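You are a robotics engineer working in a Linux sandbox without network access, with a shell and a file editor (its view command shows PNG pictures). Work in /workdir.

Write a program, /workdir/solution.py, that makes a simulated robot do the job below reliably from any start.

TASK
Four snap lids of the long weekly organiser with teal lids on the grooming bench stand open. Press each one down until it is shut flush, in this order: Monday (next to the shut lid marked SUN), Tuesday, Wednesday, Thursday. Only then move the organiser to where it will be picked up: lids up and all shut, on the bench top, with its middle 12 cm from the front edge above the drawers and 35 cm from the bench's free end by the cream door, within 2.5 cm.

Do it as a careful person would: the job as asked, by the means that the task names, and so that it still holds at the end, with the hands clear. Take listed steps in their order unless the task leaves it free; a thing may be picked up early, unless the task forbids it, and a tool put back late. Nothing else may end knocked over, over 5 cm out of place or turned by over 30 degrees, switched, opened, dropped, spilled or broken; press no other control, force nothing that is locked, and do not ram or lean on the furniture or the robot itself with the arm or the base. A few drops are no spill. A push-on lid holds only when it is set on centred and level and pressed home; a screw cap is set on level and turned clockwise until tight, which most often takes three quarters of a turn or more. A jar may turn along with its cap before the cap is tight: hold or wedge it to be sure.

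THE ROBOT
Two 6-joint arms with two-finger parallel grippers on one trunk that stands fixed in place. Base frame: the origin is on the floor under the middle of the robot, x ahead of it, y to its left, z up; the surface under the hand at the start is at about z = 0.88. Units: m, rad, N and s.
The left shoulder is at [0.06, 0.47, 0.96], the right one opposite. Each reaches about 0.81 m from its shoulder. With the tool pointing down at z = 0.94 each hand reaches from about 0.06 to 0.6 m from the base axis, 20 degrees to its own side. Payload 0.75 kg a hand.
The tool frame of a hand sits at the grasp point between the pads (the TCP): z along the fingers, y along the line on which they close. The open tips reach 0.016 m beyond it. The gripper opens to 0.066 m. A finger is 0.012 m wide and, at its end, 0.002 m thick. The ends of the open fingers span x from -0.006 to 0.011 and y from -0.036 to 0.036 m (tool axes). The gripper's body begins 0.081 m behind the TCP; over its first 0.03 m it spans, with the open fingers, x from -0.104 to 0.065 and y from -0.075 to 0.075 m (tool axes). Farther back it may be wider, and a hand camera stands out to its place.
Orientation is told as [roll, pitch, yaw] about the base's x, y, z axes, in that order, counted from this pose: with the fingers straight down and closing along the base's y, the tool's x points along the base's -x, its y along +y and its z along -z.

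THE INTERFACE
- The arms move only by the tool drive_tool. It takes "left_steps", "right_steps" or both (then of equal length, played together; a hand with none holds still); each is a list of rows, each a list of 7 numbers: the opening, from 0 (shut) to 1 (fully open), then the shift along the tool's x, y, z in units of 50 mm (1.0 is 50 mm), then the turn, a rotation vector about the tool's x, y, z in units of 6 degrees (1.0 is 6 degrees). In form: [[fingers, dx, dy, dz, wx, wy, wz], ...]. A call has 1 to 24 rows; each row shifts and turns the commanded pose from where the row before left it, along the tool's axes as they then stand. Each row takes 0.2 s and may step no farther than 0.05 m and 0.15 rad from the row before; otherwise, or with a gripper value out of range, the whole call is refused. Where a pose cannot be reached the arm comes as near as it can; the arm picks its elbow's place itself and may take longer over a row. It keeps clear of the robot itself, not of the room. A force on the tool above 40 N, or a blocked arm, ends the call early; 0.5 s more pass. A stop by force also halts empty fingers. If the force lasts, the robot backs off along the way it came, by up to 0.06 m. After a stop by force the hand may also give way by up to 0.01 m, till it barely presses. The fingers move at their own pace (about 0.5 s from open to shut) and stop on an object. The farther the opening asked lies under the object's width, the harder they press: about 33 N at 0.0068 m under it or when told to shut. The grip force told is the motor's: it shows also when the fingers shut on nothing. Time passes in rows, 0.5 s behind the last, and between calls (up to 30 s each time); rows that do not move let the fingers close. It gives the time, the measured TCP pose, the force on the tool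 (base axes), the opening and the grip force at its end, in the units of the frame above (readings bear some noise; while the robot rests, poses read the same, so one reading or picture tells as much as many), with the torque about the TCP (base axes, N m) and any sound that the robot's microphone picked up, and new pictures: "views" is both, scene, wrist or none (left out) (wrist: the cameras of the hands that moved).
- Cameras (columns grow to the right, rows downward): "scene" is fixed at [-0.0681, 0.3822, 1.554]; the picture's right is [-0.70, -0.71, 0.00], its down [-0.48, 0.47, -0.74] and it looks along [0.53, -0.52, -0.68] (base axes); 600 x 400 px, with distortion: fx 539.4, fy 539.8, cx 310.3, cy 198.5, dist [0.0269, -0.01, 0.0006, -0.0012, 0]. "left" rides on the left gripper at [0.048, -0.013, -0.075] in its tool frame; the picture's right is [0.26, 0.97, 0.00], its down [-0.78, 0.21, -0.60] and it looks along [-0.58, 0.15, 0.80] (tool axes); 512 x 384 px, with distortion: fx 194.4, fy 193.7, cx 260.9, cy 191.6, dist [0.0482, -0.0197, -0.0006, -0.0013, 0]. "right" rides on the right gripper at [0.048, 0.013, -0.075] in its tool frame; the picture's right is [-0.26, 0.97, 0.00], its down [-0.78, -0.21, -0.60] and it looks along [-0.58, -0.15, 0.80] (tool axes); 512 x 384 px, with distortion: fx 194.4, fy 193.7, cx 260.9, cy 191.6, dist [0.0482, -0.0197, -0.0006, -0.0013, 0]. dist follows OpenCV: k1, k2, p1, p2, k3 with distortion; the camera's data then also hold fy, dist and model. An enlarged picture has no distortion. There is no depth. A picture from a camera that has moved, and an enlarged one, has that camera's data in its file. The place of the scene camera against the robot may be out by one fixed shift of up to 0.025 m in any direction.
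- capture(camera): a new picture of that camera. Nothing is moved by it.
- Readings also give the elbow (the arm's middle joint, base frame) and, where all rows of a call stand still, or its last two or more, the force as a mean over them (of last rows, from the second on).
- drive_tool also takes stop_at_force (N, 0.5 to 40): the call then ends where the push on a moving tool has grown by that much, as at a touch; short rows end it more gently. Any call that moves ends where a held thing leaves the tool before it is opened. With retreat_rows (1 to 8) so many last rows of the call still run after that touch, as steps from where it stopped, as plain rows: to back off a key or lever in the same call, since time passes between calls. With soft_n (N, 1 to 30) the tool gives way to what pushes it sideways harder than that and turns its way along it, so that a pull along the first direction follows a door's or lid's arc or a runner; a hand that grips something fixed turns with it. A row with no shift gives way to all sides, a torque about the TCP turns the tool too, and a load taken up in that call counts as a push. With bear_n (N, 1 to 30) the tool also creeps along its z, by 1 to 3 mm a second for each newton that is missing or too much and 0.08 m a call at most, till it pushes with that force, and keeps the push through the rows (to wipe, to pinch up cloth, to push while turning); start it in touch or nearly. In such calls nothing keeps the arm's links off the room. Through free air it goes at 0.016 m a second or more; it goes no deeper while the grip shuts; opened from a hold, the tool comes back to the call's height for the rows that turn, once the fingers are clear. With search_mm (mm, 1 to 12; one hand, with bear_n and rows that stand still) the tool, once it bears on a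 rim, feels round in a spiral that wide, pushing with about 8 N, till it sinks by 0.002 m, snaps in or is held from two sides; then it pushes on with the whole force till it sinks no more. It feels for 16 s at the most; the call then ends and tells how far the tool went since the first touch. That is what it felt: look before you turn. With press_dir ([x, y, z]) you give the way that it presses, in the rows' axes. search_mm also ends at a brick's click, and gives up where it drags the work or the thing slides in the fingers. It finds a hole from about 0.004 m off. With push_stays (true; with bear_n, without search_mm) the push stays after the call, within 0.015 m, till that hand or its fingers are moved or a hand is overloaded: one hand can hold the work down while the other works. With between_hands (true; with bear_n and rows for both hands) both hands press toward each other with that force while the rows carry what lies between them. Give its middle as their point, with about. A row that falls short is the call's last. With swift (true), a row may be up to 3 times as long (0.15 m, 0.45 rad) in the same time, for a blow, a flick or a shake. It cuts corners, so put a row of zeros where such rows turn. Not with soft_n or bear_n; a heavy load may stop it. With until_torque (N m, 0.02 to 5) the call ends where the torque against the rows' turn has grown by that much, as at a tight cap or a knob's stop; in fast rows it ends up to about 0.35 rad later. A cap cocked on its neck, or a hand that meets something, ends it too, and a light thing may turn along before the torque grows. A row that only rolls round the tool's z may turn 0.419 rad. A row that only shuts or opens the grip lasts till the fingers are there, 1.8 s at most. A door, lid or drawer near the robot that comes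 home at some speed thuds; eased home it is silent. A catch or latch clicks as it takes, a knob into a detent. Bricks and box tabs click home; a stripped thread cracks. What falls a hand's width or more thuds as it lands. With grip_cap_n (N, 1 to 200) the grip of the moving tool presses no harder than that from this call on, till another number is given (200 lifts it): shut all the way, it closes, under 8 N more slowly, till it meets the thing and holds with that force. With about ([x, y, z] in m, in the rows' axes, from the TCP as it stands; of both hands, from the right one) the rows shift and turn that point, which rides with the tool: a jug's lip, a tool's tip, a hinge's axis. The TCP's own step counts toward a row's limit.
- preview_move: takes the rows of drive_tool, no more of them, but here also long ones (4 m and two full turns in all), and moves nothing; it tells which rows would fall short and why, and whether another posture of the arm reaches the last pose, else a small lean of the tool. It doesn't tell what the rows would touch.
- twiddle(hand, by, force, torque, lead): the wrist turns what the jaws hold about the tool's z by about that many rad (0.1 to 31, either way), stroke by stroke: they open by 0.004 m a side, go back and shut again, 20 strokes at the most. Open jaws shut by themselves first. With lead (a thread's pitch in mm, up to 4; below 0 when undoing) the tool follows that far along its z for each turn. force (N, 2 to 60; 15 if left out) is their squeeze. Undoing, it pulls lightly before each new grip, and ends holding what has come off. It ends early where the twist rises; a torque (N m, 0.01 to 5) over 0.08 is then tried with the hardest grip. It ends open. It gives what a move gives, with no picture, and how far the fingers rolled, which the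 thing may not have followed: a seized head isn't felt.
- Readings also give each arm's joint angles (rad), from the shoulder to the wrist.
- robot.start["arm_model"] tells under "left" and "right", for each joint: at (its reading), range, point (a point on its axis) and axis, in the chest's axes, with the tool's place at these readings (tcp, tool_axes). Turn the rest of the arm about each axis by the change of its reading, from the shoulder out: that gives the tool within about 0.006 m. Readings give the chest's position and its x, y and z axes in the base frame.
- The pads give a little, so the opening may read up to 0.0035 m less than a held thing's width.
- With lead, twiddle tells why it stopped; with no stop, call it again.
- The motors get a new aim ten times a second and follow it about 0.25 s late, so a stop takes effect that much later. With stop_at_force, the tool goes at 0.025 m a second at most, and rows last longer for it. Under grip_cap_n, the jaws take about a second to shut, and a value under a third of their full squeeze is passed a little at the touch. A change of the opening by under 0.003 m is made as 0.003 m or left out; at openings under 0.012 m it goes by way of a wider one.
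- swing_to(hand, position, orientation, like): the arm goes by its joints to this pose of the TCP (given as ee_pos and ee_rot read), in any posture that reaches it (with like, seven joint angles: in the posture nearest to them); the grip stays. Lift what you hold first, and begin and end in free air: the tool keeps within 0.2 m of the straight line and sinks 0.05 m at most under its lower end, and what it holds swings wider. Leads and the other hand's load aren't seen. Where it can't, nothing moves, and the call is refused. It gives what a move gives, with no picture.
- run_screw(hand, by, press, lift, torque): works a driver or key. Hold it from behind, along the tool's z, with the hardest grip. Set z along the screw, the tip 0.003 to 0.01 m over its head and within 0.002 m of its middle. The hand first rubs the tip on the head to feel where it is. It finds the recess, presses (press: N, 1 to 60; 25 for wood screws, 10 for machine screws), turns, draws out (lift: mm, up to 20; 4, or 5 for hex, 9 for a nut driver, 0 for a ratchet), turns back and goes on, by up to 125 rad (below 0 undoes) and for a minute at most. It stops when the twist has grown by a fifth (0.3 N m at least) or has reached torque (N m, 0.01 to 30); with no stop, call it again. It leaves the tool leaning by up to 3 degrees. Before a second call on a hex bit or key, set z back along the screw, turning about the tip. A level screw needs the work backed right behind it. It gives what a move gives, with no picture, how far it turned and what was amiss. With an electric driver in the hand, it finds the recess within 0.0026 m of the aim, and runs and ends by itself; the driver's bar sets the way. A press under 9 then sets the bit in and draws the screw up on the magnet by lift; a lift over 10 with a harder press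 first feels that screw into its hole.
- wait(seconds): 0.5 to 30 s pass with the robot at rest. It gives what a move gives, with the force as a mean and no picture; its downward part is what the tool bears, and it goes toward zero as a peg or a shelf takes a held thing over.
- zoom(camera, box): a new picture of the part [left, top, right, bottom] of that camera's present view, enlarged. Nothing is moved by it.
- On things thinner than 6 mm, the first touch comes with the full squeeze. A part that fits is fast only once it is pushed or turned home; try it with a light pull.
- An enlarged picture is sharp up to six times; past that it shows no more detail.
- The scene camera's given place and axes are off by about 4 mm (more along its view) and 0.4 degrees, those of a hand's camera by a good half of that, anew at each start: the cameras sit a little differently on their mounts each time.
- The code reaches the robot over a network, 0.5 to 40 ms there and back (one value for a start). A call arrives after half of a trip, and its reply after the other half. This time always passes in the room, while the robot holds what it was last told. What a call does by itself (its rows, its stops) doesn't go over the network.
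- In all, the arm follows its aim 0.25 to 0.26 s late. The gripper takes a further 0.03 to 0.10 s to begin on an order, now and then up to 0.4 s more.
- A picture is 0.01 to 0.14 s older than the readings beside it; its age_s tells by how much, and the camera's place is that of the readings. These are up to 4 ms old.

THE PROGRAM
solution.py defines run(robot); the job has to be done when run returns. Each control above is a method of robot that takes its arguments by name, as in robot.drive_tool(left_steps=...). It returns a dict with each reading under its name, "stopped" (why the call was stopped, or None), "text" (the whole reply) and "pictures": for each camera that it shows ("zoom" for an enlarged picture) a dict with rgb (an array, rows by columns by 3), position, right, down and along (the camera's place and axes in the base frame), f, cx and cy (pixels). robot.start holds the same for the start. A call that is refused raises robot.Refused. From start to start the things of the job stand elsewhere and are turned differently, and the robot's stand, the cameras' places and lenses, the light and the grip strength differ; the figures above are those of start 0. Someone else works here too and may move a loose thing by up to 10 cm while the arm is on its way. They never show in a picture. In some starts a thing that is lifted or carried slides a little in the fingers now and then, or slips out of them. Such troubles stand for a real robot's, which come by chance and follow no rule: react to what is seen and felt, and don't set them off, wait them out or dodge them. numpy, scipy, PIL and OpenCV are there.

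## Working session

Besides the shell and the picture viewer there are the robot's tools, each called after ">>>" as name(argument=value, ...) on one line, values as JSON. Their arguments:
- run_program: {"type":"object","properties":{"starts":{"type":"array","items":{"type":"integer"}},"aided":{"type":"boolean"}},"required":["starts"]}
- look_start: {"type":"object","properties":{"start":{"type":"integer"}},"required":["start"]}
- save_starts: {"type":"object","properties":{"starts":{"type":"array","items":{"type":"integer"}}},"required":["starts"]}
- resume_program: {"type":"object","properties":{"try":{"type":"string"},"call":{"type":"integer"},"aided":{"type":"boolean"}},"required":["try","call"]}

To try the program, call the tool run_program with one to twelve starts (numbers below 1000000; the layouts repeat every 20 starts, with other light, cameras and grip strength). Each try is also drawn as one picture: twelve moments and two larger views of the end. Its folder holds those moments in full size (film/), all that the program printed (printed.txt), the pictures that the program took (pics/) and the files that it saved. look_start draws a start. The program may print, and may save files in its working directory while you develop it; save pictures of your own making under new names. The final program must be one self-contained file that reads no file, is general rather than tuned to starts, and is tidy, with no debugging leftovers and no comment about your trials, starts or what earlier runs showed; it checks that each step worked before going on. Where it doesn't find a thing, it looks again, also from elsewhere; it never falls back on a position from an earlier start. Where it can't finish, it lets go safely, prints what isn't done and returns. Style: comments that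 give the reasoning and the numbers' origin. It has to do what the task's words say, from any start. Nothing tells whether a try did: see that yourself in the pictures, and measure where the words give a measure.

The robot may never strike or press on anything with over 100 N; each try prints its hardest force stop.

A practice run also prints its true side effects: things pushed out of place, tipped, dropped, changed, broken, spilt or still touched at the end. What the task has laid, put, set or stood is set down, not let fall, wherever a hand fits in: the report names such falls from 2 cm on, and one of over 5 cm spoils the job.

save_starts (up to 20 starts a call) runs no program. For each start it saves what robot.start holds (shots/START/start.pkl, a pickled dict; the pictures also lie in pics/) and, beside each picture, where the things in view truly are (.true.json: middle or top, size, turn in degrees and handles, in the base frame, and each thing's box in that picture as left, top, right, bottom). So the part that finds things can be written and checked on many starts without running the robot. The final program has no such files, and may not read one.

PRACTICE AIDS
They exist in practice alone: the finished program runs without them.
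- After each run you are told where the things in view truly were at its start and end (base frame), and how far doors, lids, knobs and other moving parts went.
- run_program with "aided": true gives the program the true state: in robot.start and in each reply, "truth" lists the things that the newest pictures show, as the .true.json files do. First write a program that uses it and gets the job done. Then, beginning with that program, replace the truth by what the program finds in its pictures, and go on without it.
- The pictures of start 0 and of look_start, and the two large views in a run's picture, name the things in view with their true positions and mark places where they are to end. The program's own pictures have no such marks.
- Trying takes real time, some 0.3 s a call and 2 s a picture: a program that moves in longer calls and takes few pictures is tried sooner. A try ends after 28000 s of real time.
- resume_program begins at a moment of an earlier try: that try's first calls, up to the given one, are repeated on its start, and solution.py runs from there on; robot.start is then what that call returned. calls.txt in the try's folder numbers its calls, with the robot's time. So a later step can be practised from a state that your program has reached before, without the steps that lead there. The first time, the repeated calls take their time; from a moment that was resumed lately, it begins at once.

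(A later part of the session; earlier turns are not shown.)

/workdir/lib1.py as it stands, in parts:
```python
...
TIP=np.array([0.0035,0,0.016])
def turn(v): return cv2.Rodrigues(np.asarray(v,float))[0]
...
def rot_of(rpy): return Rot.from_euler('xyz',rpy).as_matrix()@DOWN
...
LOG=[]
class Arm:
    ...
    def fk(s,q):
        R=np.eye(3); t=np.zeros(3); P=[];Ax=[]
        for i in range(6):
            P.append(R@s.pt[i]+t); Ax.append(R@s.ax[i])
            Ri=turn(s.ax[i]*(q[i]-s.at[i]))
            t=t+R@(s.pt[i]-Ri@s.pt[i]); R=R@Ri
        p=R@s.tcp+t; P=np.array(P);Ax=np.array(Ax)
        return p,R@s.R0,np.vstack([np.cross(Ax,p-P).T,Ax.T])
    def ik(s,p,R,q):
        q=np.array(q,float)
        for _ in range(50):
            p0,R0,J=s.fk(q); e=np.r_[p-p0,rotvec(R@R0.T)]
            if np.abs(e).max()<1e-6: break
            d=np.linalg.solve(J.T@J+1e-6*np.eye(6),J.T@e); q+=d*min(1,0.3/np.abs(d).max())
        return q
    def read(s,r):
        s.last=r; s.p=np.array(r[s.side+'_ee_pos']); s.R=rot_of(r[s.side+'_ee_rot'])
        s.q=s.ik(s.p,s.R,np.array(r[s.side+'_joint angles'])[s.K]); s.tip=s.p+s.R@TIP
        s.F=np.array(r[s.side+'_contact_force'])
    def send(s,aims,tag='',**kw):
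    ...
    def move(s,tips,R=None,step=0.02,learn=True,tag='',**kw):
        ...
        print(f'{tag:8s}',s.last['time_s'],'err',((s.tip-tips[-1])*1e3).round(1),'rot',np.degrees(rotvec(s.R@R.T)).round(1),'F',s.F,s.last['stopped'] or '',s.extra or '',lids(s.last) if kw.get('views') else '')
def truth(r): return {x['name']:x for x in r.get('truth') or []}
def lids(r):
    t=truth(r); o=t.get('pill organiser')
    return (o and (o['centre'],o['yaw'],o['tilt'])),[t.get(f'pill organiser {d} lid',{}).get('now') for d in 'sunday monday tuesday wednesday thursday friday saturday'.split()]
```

```bash
cd /workdir/runs/006_start9; head -26 printed.txt | cut -c1-190; ls pics | grep png | tr '\n' ' '; cd pics;  python3 -c "
from PIL import Image
import numpy as np,glob
f=sorted(glob.glob('*_right.png')); print(len(f))
a=[np.array(Image.open(f[i]).convert('RGB'))[:256] for i in [1,2,3,4,8,-1]]
Image.fromarray(np.vstack([np.hstack(a[:2]),np.hstack(a[2:4]),np.hstack(a[4:])])).save('/tmp/o.png')
"
```

```text
park     3.0 err [ 0.2 -0.6  2.5] rot [-1.1 -0.8 -0. ] F [ 4.3 -0.9 -3.6]   
look     5.7 err [-1.7 -1.8  1.5] rot [-0.7 -0.  -0. ] F [ -8.1 -12.1  -2.4]   
look     6.4 err [0.9 1.9 1.4] rot [ 0.4 -0.3 -0.2] F [-5.8 -5.8  0.5]   (([0.426, -0.174, 0.891], -90.0, 0), [-0.0, 75.0, 75.0, 75.0, 75.0, -0.0, -0.0])
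over     7.8 err [-0.3 -0.2 -2. ] rot [ 0.1 -0.2 -0.3] F [-11.8 -12.3  -2. ]   
behind   9.1 err [ 0.6 -0.7  0.4] rot [ 0.2 -0.3 -0.2] F [2.  2.9 5.8]   (([0.426, -0.174, 0.891], -90.0, 0), [-0.0, 75.0, 75.0, 75.0, 75.0, -0.0, -0.0])
arc1     11.4 err [ 1.2 -0.1 -3.6] rot [-0.3  0.5 -0.1] F [11.6 15.1  0.9]   (([0.426, -0.174, 0.891], -90.0, 0), [-0.0, 33.0, 75.0, 75.0, 75.0, -0.0, -0.0])
arc2     12.3 err [ 0.9  0.8 -0.6] rot [-0.2  0.1 -0.2] F [1.  2.1 6.4]   
arc3     13.5 err [2.1 0.1 3.8] rot [-0.1 -0.4  0.1] F [3.6 6.5 9.7]   (([0.426, -0.174, 0.891], -90.0, 0), [-0.0, 0.8, 75.0, 75.0, 75.0, -0.0, -0.0])
press 4 [2.7 0.8 3.4] [ 0.2 -0.8  0.1] [ 4.1  8.  15.2] None ['heard: click'] (([0.426, -0.174, 0.891], -90.0, 0), [-0.0, -0.0, 75.0, 75.0, 75.0, -0.0, -0.0])
up       15.3 err [-0.5 -1.  -1. ] rot [-0.2  0.1  0.1] F [-1.3 -0.2 -9.1]   (([0.426, -0.174, 0.891], -89.0, 0), [-0.0, -0.0, 75.0, 75.0, 75.0, -0.0, -0.0])
look     16.2 err [-1.2  0.3 -0.8] rot [ 0.  -0.4  0.3] F [ 8.9 13.1  0. ]   
look     17.0 err [ 0.3 -1.5  0.1] rot [-0.1  0.3 -0.1] F [ -9.9 -11.8  -5.3]   (([0.426, -0.174, 0.891], -89.0, 0), [-0.0, -0.0, 75.0, 75.0, 75.0, -0.0, -0.0])
over     18.3 err [-0.2  0.4  0.9] rot [0.1 0.2 0.2] F [-11.9 -10.2  -1.5]   
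behind   19.6 err [2.6 0.8 1.1] rot [ 0.7 -0.  -0.2] F [1.5 1.9 4.8]   (([0.426, -0.174, 0.891], -89.0, 0), [-0.0, -0.0, 75.0, 75.0, 75.0, -0.0, -0.0])
arc1     22.1 err [ 0.9 -0.3  0.9] rot [-0.2 -0.6 -0.3] F [11.1 14.3 -0.9]   (([0.426, -0.174, 0.891], -89.0, 0), [-0.0, -0.0, 39.3, 75.0, 75.0, -0.0, -0.0])
arc2     23.3 err [-0.2 -0.5  1.2] rot [ 0. -0.  0.] F [10.6 13.5 -0.9]   
arc3     24.4 err [ 2.2 -0.4  6. ] rot [ 0.4 -0.8 -0.1] F [ 0.   0.7 10.8]   (([0.427, -0.173, 0.891], -89.0, 0), [-0.0, -0.0, 3.6, 75.0, 75.0, -0.0, -0.0])
press 4 [3.3 0.5 5.7] [ 0.5 -1.1  0.3] [ 0.3  1.8 14.2] None [] (([0.427, -0.172, 0.891], -89.0, 0), [-0.0, -0.0, 3.1, 75.0, 75.0, -0.0, -0.0])
press 8 [4.1 1.1 3.5] [ 0.6 -1.3  0.4] [ 0.6  1.7 16.9] None ['heard: click'] (([0.428, -0.172, 0.891], -89.0, 0), [-0.0, -0.0, -0.0, 75.0, 75.0, -0.0, -0.0])
up       27.2 err [-1.8 -0.8 -1. ] rot [ 0.  -0.   0.1] F [-0.1  0.1 -9. ]   (([0.427, -0.172, 0.891], -89.0, 0), [-0.0, -0.0, -0.0, 75.0, 75.0, -0.0, -0.0])
look     28.1 err [ 1.8 -0.4 -0.3] rot [-0.   0.2  0.2] F [ 8.8 12.4  1.1]   
look     28.9 err [-0.2 -1.1  0.5] rot [ 0.1  0.1 -0.3] F [ 9.6  9.2 -0.8]   (([0.427, -0.172, 0.891], -89.0, 0), [-0.0, -0.0, -0.0, 75.0, 75.0, -0.0, -0.0])
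over     30.2 err [-0.5  1.4  3.8] rot [ 0.2 -0.1  0. ] F [-11.3 -10.6  -2.8]   
behind   31.6 err [ 0.2  0.4 -0.1] rot [ 0.  -0.2  0.2] F [1.4 2.6 6.2]   (([0.427, -0.172, 0.891], -89.0, 0), [-0.0, -0.0, -0.0, 75.0, 75.0, -0.0, -0.0])
arc1     33.9 err [ 0.1  1.6 -0.5] rot [-0.2 -0.3  0.2] F [11.1 12.4 -0.3]   (([0.427, -0.172, 0.891], -89.0, 0), [-0.0, -0.0, -0.0, 34.7, 75.0, -0.0, -0.0])
arc2     35.0 err [-0.4 -1.  -0.8] rot [ 0.3  0.1 -0.3] F [2.5 0.6 7.1]   
000_left.png 000_right.png 000_scene.png 004_right.png 004_scene.png 006_right.png 007_right.png 010_right.png 011_right.png 012_right.png 014_right.png 018_right.png 020_right.png 024_right.png 026_right.png 030_right.png 032_right.png 036_right.png 038_right.png 042_right.png 044_right.png 047_right.png 048_right.png 048_scene.png 20
```

View /tmp/o.png

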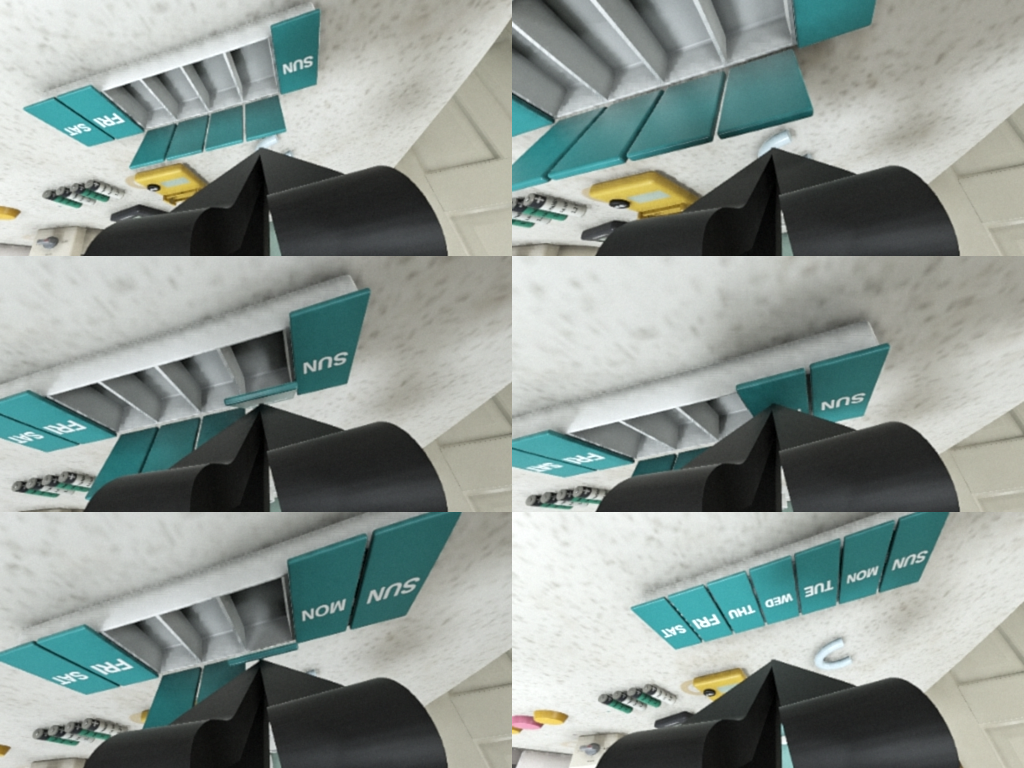

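```bash
cd /workdir; cat > exp5.py <<'E'
def run(robot):
    print(list(robot.start))
    LOG.append(('start',robot.start))
    c=np.array(truth(robot.start)['pill organiser']['centre'])
    a=Arm(robot,'right')
    g=c+[-0.003,0,-0.005]
    for yaw in (-90,90):
      for lean in (0,25):
        R=turn([np.radians(lean),0,0])@rot_of([0,0,np.radians(yaw)])
        a.move(g+[0,0,0.1],R,tag='hov',views='wrist')
        a.move(g+[0,0,0.05],R,tag='hov',views='wrist')
    a.move(g+[0,0,0.03],R,step=0.005,tag='down')
    a.move(g,R,step=0.005,tag='down',views='both')
    a.opening=0
    a.send([a.aim]*6,'grip',grip_cap_n=15,views='both'); print(a.last['right_opening'],a.last['right_grasp_force'],a.extra,lids(a.last),a.tip-g)
    a.move(g+[0,0,0.012],R,step=0.004,tag='lift',views='both')
    LOG.append(('zoom',robot.zoom(camera='scene',box=[160,190,310,390])))
    t=np.array([0.37,-0.25,g[2]+0.012])
    a.move(t,R,step=0.01,tag='carry',views='both'); print(a.last['right_opening'],a.last['right_grasp_force'])
    a.move(t-[0,0,0.013],R,step=0.003,tag='set',views='wrist',learn=False)
    a.opening=1
    a.send([a.aim]*4,'open',views='wrist'); print(a.extra,lids(a.last))
    a.move(t+[0,0,0.06],R,step=0.01,tag='up',views='both')
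    pickle.dump(LOG,open('log.pkl','wb'))
E
cat lib1.py exp5.py > solution.py; tail -2 runs/006_start9/calls.txt
```

```text
39 49.7 s drive_tool
40 50.8 s drive_tool
```

>>> resume_program(try="006_start9", call=40, aided=true)

```text
start 9: the program ran to its end; ended at 122 s after 33 calls; force stops 0; side effects: none; picture: runs/007_start9/film.png
truly, at the start (base frame, m): pill organiser monday lid middle [0.443, -0.11, 0.928], turned to 75.0 degrees (shut 0.0, open 120.0); pill organiser tuesday lid middle [0.443, -0.142, 0.928], turned to 75.0 degrees (shut 0.0, open 120.0); pill organiser wednesday lid middle [0.443, -0.174, 0.928], turned to 75.0 degrees (shut 0.0, open 120.0); pill organiser thursday lid middle [0.443, -0.206, 0.928], turned to 75.0 degrees (shut 0.0, open 120.0); pill organiser middle [0.426, -0.174, 0.891], turned -90.0 degrees; pill organiser sunday lid middle [0.423, -0.078, 0.904], turned to -0.0 degrees (shut 0.0, open 120.0); pill organiser saturday lid middle [0.423, -0.27, 0.904], turned to -0.0 degrees (shut 0.0, open 120.0); pill organiser friday lid middle [0.423, -0.238, 0.904], turned to -0.0 degrees (shut 0.0, open 120.0); green aa cell middle [0.55, -0.408, 0.887], turned -178.0 degrees; white aa cell middle [0.55, -0.434, 0.887], turned 179.0 degrees; white aa cell middle [0.55, -0.382, 0.887], turned -175.0 degrees; green aa cell middle [0.55, -0.46, 0.887], turned 176.0 degrees; battery tester test button middle [0.556, -0.302, 0.899], slid to -0.0 (shut 0.0, open 0.003); toothbrush head middle [0.616, -0.206, 1.073], turned -90.0 degrees; night guard middle [0.555, -0.12, 0.886], turned -160.0 degrees; yellow wax tablet middle [0.55, -0.59, 0.886], turned 180.0 degrees
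truly, at the end (base frame, m): pill organiser monday lid middle [0.425, -0.107, 0.904], turned to -0.0 degrees (shut 0.0, open 120.0); pill organiser tuesday lid middle [0.425, -0.139, 0.904], turned to -0.0 degrees (shut 0.0, open 120.0); pill organiser wednesday lid middle [0.426, -0.171, 0.904], turned to -0.0 degrees (shut 0.0, open 120.0); pill organiser thursday lid middle [0.426, -0.203, 0.904], turned to -0.0 degrees (shut 0.0, open 120.0); pill organiser middle [0.429, -0.171, 0.891], turned -89.0 degrees; pill organiser friday lid middle [0.427, -0.235, 0.904], turned to -0.0 degrees (shut 0.0, open 120.0); pill organiser saturday lid middle [0.427, -0.267, 0.904], turned to -0.0 degrees (shut 0.0, open 120.0); pill organiser sunday lid middle [0.424, -0.075, 0.904], turned to -0.0 degrees (shut 0.0, open 120.0); toothbrush head middle [0.616, -0.206, 1.073], turned -90.0 degrees; electric toothbrush button middle [0.603, -0.206, 0.978], slid to -0.0 (shut 0.0, open 0.003); battery tester test button middle [0.556, -0.302, 0.899], slid to -0.0 (shut 0.0, open 0.003); night guard middle [0.555, -0.12, 0.886], turned -160.0 degrees; electric toothbrush middle [0.62, -0.206, 0.966], turned -90.0 degrees; battery tester middle [0.58, -0.28, 0.894], turned -90.0 degrees; tester bay spring middle [0.604, -0.255, 0.904], slid to -0.0 (shut 0.0, open 0.003); white aa cell middle [0.55, -0.382, 0.887], turned -175.0 degrees
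truly, parts that move: pill organiser monday lid turns from 0 (shut) to 120 (open) degrees: 75 at the start, -0 to 75 on the way, -0 at the end; pill organiser tuesday lid turns from 0 (shut) to 120 (open) degrees: 75 at the start, -0 to 75 on the way, -0 at the end; pill organiser wednesday lid turns from 0 (shut) to 120 (open) degrees: 75 at the start, -0 to 75 on the way, -0 at the end; pill organiser thursday lid turns from 0 (shut) to 120 (open) degrees: 75 at the start, -0 to 75 on the way, -0 at the end; pill organiser sunday lid turns from 0 (shut) to 120 (open) degrees: -0 at the start, -0 to -0 on the way, -0 at the end; pill organiser saturday lid turns from 0 (shut) to 120 (open) degrees: -0 at the start, -0 to -0 on the way, -0 at the end; pill organiser friday lid turns from 0 (shut) to 120 (open) degrees: -0 at the start, -0 to -0 on the way, -0 at the end; battery tester test button slides from 0 (shut) to 3 (open) mm: -0 at the start, -0 to -0 on the way, -0 at the end
.8 -2.   6.3]  ['right hand out of reach, approached as far as the arm can: row 22 (row 22: joint 6 at its end (1 is at the shoulder); short by 0.006 m and 0.035 rad)', 'right hand out of reach, approached as far as the arm can: row 2 (row 2: joint 6 at its end (1 is at the shoulder); short by 0.006 m and 0.035 rad)', 'right hand out of reach, approached as far as the arm can: row 2 (row 2: joint 6 at its end (1 is at the shoulder); short by 0.005 m and 0.035 rad)'] (([0.429, -0.171, 0.891], -89.0, 0), [-0.0, -0.0, -0.0, -0.0, -0.0, -0.0, -0.0])
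carry    107.5 err [ 38.5 120.7 249.5] rot [ 38.5 -73.   -4.7] F [-7.3 -9.2 -1.3]  ['right hand out of reach, approached as far as the arm can: row 4 (row 4: joint 4 at its end (1 is at the shoulder); short by 0.008 m and 0.052 rad)'] (([0.429, -0.171, 0.891], -89.0, 0), [-0.0, -0.0, -0.0, -0.0, -0.0, -0.0, -0.0])
0.0 21.2
set      116.0 err [-27.4 129.9 289.8] rot [ 62.1 -54.5   3.6] F [-10.1  -6.   -2.1]  ['right hand out of reach, approached as far as the arm can: row 3 (row 3: joint 4 at its end (1 is at the shoulder); short by 0.02 m and 0.14 rad)', 'right hand out of reach, approached as far as the arm can: row 13 (row 13: joint 6 at its end (1 is at the shoulder); short by 0.011 m and 0.07 rad)', 'right hand out of reach, approached as far as the arm can: row 1 (row 1: joint 6 at its end (1 is at the shoulder); short by 0.025 m and 0.035 rad)', 'right hand out of reach, approached as far as the arm can: row 2 (row 2: joint 6 at its end (1 is at the shoulder); short by 0.004 m and 0.035 rad)', 'right hand out of reach, approached as far as the arm can: row 10 (row 10: joint 6 at its end (1 is at the shoulder); short by 0.003 m and 0.017 rad)'] (([0.429, -0.171, 0.891], -89.0, 0), [-0.0, -0.0, -0.0, -0.0, -0.0, -0.0, -0.0])
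[] (([0.429, -0.171, 0.891], -89.0, 0), [-0.0, -0.0, -0.0, -0.0, -0.0, -0.0, -0.0])
up       122.2 err [-80.5  66.5 222.3] rot [ 43.9 -66.3   7.1] F [4.  2.6 5.1]  ['right hand out of reach, approached as far as the arm can: row 4 (row 4: joint 4 at its end (1 is at the shoulder); short by 0.013 m and 0.122 rad)', 'right hand out of reach, approached as far as the arm can: row 3 (row 3: joint 6 at its end (1 is at the shoulder); short by 0.015 m and 0.052 rad)', 'right hand out of reach, approached as far as the arm can: row 2 (row 2: joint 6 at its end (1 is at the shoulder); short by 0.003 m and 0.035 rad)'] (([0.429, -0.171, 0.891], -89.0, 0), [-0.0, -0.0, -0.0, -0.0, -0.0, -0.0, -0.0])
```

```bash
cd /workdir; head -8 runs/007_start9/printed.txt | cut -c1-330
python3 - <<'E'
s=open('/workdir/lib1.py').read()
s=s.replace("def truth(r)",'''    def posture(s,tip,R):
        p=tip-R@TIP; w=p-0.2*R[:,2]-s.pt[1]; sg=-1 if s.side=='left' else 1
        b=np.arctan2(w[1],w[0]); q=np.array([sg*b,0.3,1.2,0,1.3,0]); R1=s.fk(q)[1]
        x=R1.T@R[:,0]; q[5]=np.arctan2(x[1],x[0])*np.sign(s.fk(q)[2][3:,5]@R1[:,2])
        return s.ik(p,R,q)
    def swing(s,tip,R,tag='swing',**kw):
        q=s.posture(tip,R); n=int(np.ceil(np.abs(q-s.q).max()/0.1)); a0=s.aim.copy()
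        a1=q+s.lead[:,0]+np.sign(q-s.q)*s.lead[:,1]
        s.send([a0+(a1-a0)*f for f in np.arange(1,n+1)/n],tag)
        print('swing',q.round(2),((s.tip-tip)*1e3).round(1),s.extra)
        s.move(tip,R,tag=tag,**kw)
def truth(r)''')
open('/workdir/lib1.py','w').write(s)
s=open('/workdir/exp5.py').read()
s=s.replace("a.move(g+[0,0,0.1],R,tag='hov',views='wrist')","a.swing(g+[0,0,0.1],R,tag='hov',views='wrist')")
open('/workdir/exp5.py','w').write(s)
E
cat lib1.py exp5.py > solution.py
```

```text
['stopped', 'text', 'time_s', 'left_ee_pos', 'left_ee_rot', 'left_contact_force', 'left_moment', 'left_opening', 'left_grasp_force', 'left_joint angles', 'left_elbow', 'right_ee_pos', 'right_ee_rot', 'right_contact_force', 'right_moment', 'right_opening', 'right_grasp_force', 'right_joint angles', 'right_elbow', "right joints al
hov      54.8 err [-0.8  2.7  0.2] rot [-0.2  0.  -0. ] F [-15.7 -10.8  -5.4]   (([0.429, -0.171, 0.891], -89.0, 0), [-0.0, -0.0, -0.0, -0.0, -0.0, -0.0, -0.0])
hov      55.9 err [0.3 0.1 2.9] rot [ 0.2 -0.  -0.2] F [1.5 2.3 6.2]   (([0.429, -0.171, 0.891], -89.0, 0), [-0.0, -0.0, -0.0, -0.0, -0.0, -0.0, -0.0])
hov      57.4 err [ 0.1  0.1 -4.8] rot [-0.4  0.2 -0.5] F [15.7  9.7  2.4]   (([0.429, -0.171, 0.891], -89.0, 0), [-0.0, -0.0, -0.0, -0.0, -0.0, -0.0, -0.0])
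hov      58.6 err [-0.2  1.2  2.6] rot [ 0.2 -0.2 -0.2] F [2.2 1.4 4.6]   (([0.429, -0.171, 0.891], -89.0, 0), [-0.0, -0.0, -0.0, -0.0, -0.0, -0.0, -0.0])
hov      62.0 err [ -0.4   0.3 -32.8] rot [  0.6 -27.8 121. ] F [ 3.5  2.9 -4.9]  ['right hand out of reach, approached as far as the arm can: row 11 (row 11: joint 6 at its end (1 is at the shoulder); short by 0.003 m and 0.105 rad)', 'right hand out of reach, approached as far as the arm can: row 1 (row 1: joint 6 at its end (
hov      65.7 err [-1.4 -3.7 27.4] rot [ 10.  -30.8 111.7] F [13.6  9.   0.7]  ['right hand out of reach, approached as far as the arm can: row 12 (row 12: joint 6 at its end (1 is at the shoulder); short by 0.001 m and 0.052 rad)', 'right hand out of reach, approached as far as the arm can: row 1 (row 1: joint 6 at its end (1 i
hov      69.3 err [ 2.5 -8.5 -7.9] rot [-18.6 -57.  113.1] F [12.9  9.8  1.5]  ['right hand out of reach, approached as far as the arm can: row 11 (row 11: joint 6 at its end (1 is at the shoulder); short by 0.002 m and 0.052 rad)', 'right hand out of reach, approached as far as the arm can: row 1 (row 1: joint 6 at its end (1 i
```

>>> resume_program(try="006_start9", call=40, aided=true)

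```text
start 9: the program ran to its end; ended at 88 s after 22 calls; force stops 0; side effects: none; picture: runs/008_start9/film.png
truly, at the start (base frame, m): pill organiser monday lid middle [0.443, -0.11, 0.928], turned to 75.0 degrees (shut 0.0, open 120.0); pill organiser tuesday lid middle [0.443, -0.142, 0.928], turned to 75.0 degrees (shut 0.0, open 120.0); pill organiser wednesday lid middle [0.443, -0.174, 0.928], turned to 75.0 degrees (shut 0.0, open 120.0); pill organiser thursday lid middle [0.443, -0.206, 0.928], turned to 75.0 degrees (shut 0.0, open 120.0); pill organiser middle [0.426, -0.174, 0.891], turned -90.0 degrees; pill organiser sunday lid middle [0.423, -0.078, 0.904], turned to -0.0 degrees (shut 0.0, open 120.0); pill organiser saturday lid middle [0.423, -0.27, 0.904], turned to -0.0 degrees (shut 0.0, open 120.0); pill organiser friday lid middle [0.423, -0.238, 0.904], turned to -0.0 degrees (shut 0.0, open 120.0); green aa cell middle [0.55, -0.408, 0.887], turned -178.0 degrees; white aa cell middle [0.55, -0.434, 0.887], turned 179.0 degrees; white aa cell middle [0.55, -0.382, 0.887], turned -175.0 degrees; green aa cell middle [0.55, -0.46, 0.887], turned 176.0 degrees; battery tester test button middle [0.556, -0.302, 0.899], slid to -0.0 (shut 0.0, open 0.003); toothbrush head middle [0.616, -0.206, 1.073], turned -90.0 degrees; night guard middle [0.555, -0.12, 0.886], turned -160.0 degrees; yellow wax tablet middle [0.55, -0.59, 0.886], turned 180.0 degrees
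truly, at the end (base frame, m): pill organiser monday lid middle [0.367, -0.186, 0.904], turned to -0.0 degrees (shut 0.0, open 120.0); pill organiser tuesday lid middle [0.367, -0.218, 0.904], turned to -0.0 degrees (shut 0.0, open 120.0); pill organiser wednesday lid middle [0.368, -0.25, 0.904], turned to -0.0 degrees (shut 0.0, open 120.0); pill organiser thursday lid middle [0.368, -0.282, 0.904], turned to -0.0 degrees (shut 0.0, open 120.0); pill organiser middle [0.371, -0.25, 0.891], turned -89.0 degrees; pill organiser friday lid middle [0.368, -0.314, 0.904], turned to -0.0 degrees (shut 0.0, open 120.0); pill organiser saturday lid middle [0.369, -0.346, 0.904], turned to -0.0 degrees (shut 0.0, open 120.0); pill organiser sunday lid middle [0.367, -0.154, 0.904], turned to -0.0 degrees (shut 0.0, open 120.0); battery tester test button middle [0.556, -0.302, 0.899], slid to -0.0 (shut 0.0, open 0.003); battery tester middle [0.58, -0.28, 0.894], turned -90.0 degrees; white aa cell middle [0.55, -0.382, 0.887], turned -175.0 degrees; electric toothbrush button middle [0.603, -0.206, 0.978], slid to -0.0 (shut 0.0, open 0.003); dental drawer middle [0.445, -0.205, 0.752], slid to 0.0 (shut 0.0, open 0.39); tester bay spring middle [0.604, -0.255, 0.904], slid to -0.0 (shut 0.0, open 0.003); night guard middle [0.555, -0.12, 0.886], turned -160.0 degrees; green aa cell middle [0.55, -0.408, 0.887], turned -178.0 degrees
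truly, parts that move: pill organiser monday lid turns from 0 (shut) to 120 (open) degrees: 75 at the start, -0 to 75 on the way, -0 at the end; pill organiser tuesday lid turns from 0 (shut) to 120 (open) degrees: 75 at the start, -0 to 75 on the way, -0 at the end; pill organiser wednesday lid turns from 0 (shut) to 120 (open) degrees: 75 at the start, -0 to 75 on the way, -0 at the end; pill organiser thursday lid turns from 0 (shut) to 120 (open) degrees: 75 at the start, -0 to 75 on the way, -0 at the end; pill organiser sunday lid turns from 0 (shut) to 120 (open) degrees: -0 at the start, -0 to -0 on the way, -0 at the end; pill organiser saturday lid turns from 0 (shut) to 120 (open) degrees: -0 at the start, -0 to -0 on the way, -0 at the end; pill organiser friday lid turns from 0 (shut) to 120 (open) degrees: -0 at the start, -0 to -0 on the way, -0 at the end; battery tester test button slides from 0 (shut) to 3 (open) mm: -0 at the start, -0 to -0 on the way, -0 at the end
[-1.7  1.5 -0.9] rot [-0.1  0.4 -0.2] F [13.6 11.3  4.6]   (([0.429, -0.171, 0.891], -89.0, 0), [-0.0, -0.0, -0.0, -0.0, -0.0, -0.0, -0.0])
hov      56.6 err [-0.5  2.1  0.8] rot [ 0.   0.2 -0.3] F [1.5 2.  6.5]   (([0.429, -0.171, 0.891], -89.0, 0), [-0.0, -0.0, -0.0, -0.0, -0.0, -0.0, -0.0])
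swing [0.51 0.23 1.54 0.41 1.18 1.96] [-0.3 -0.5 -5.3] []
hov      58.9 err [-0.9 -0.4 -3.7] rot [-0.   0.  -0.1] F [-0.1  1.2 -8.3]   (([0.429, -0.171, 0.891], -89.0, 0), [-0.0, -0.0, -0.0, -0.0, -0.0, -0.0, -0.0])
hov      60.0 err [-1.  -1.2  0.8] rot [-0.  -0.5  0.1] F [1.1 1.2 6.5]   (([0.429, -0.171, 0.891], -89.0, 0), [-0.0, -0.0, -0.0, -0.0, -0.0, -0.0, -0.0])
swing [ 0.69  0.41  1.19 -0.    1.54 -0.88] [-0.1  1.   3. ] []
hov      67.4 err [ 0.2  1.6 -2. ] rot [-0.2  0.1  0. ] F [14.9 13.5  4.7]   (([0.429, -0.171, 0.891], -89.0, 0), [-0.0, -0.0, -0.0, -0.0, -0.0, -0.0, -0.0])
hov      68.5 err [ 1.7 -0.7  0.5] rot [-0.1  0.2  0.2] F [1.7 2.6 6.8]   (([0.429, -0.171, 0.891], -89.0, 0), [-0.0, -0.0, -0.0, -0.0, -0.0, -0.0, -0.0])
swing [ 0.52  0.23  1.52  0.41  1.19 -1.16] [-1.5 -0.2 -3.2] []
hov      70.7 err [-0.7  0.2  0.6] rot [ 0.1 -0.1 -0. ] F [ 1.2  1.  -8.2]   (([0.429, -0.171, 0.891], -89.0, 0), [-0.0, -0.0, -0.0, -0.0, -0.0, -0.0, -0.0])
hov      71.9 err [-0.4 -1.   0.3] rot [ 0.  -0.5 -0.4] F [2.  1.4 4.7]   (([0.429, -0.171, 0.891], -89.0, 0), [-0.0, -0.0, -0.0, -0.0, -0.0, -0.0, -0.0])
down     73.4 err [-0.4  0.5  0. ] rot [-0.1 -0.   0.2] F [2. 2. 5.]   
down     75.3 err [-0.6  0.8 -0.2] rot [ 0.1  0.1 -0.1] F [2.2 1.1 5.2]   (([0.429, -0.171, 0.891], -89.0, 0), [-0.0, -0.0, -0.0, -0.0, -0.0, -0.0, None])
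0.0479 15.3 [] (([0.427, -0.171, 0.891], -89.0, 0), [-0.0, -0.0, -0.0, -0.0, -0.0, -0.0, None]) [-0.00054875  0.00138029 -0.00195942]
lift     79.4 err [ 0.   2.  -0.7] rot [0.1 0.6 0.3] F [ 0.6  0.4 -8.6]   (([0.428, -0.17, 0.904], -89.0, 1), [-0.0, -0.0, -0.0, -0.0, -0.0, -0.0, None])
carry    82.0 err [-1.9  1.3  1.4] rot [ 0.4 -0.2  0.5] F [13.8  6.7 -3.4]   (([0.37, -0.249, 0.906], -89.0, 0), [-0.0, -0.0, -0.0, -0.0, -0.0, -0.0, None])
0.0479 15.5
set      83.5 err [-1.3 -0.  -0.6] rot [-0.1  0.2 -0.2] F [ 0.  -0.8  5.5]   (([0.37, -0.25, 0.891], -90.0, 0), [-0.0, -0.0, -0.0, -0.0, -0.0, -0.0, None])
[] (([0.371, -0.25, 0.891], -89.0, 0), [-0.0, -0.0, -0.0, -0.0, -0.0, -0.0, None])
up       87.6 err [-0.7 -1.1  1.5] rot [-0.  -0.5 -0.7] F [ 0.9  1.4 -8.4]   (([0.371, -0.25, 0.891], -89.0, 0), [-0.0, -0.0, -0.0, -0.0, -0.0, -0.0, -0.0])
```

```bash
cd /workdir/runs/008_start9/pics; ls | grep png | tr '\n' ' '; python3 -c "
from PIL import Image
import numpy as np,glob
f=sorted(glob.glob('*_right.png')); print(len(f))
a=[np.array(Image.open(f[i]).convert('RGB')) for i in [1,3,5,7,8,11]]
Image.fromarray(np.vstack([np.hstack(a[:3]),np.hstack(a[3:])])).resize((1280,640)).save('/tmp/o.png')
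"
```

```text
050_right.png 050_scene.png 052_right.png 053_right.png 056_right.png 057_right.png 061_right.png 062_right.png 064_right.png 066_right.png 068_right.png 068_scene.png 069_right.png 069_scene.png 070_right.png 070_scene.png 071_zoom.png 072_right.png 072_scene.png 073_right.png 074_right.png 075_right.png 075_scene.png 16
```

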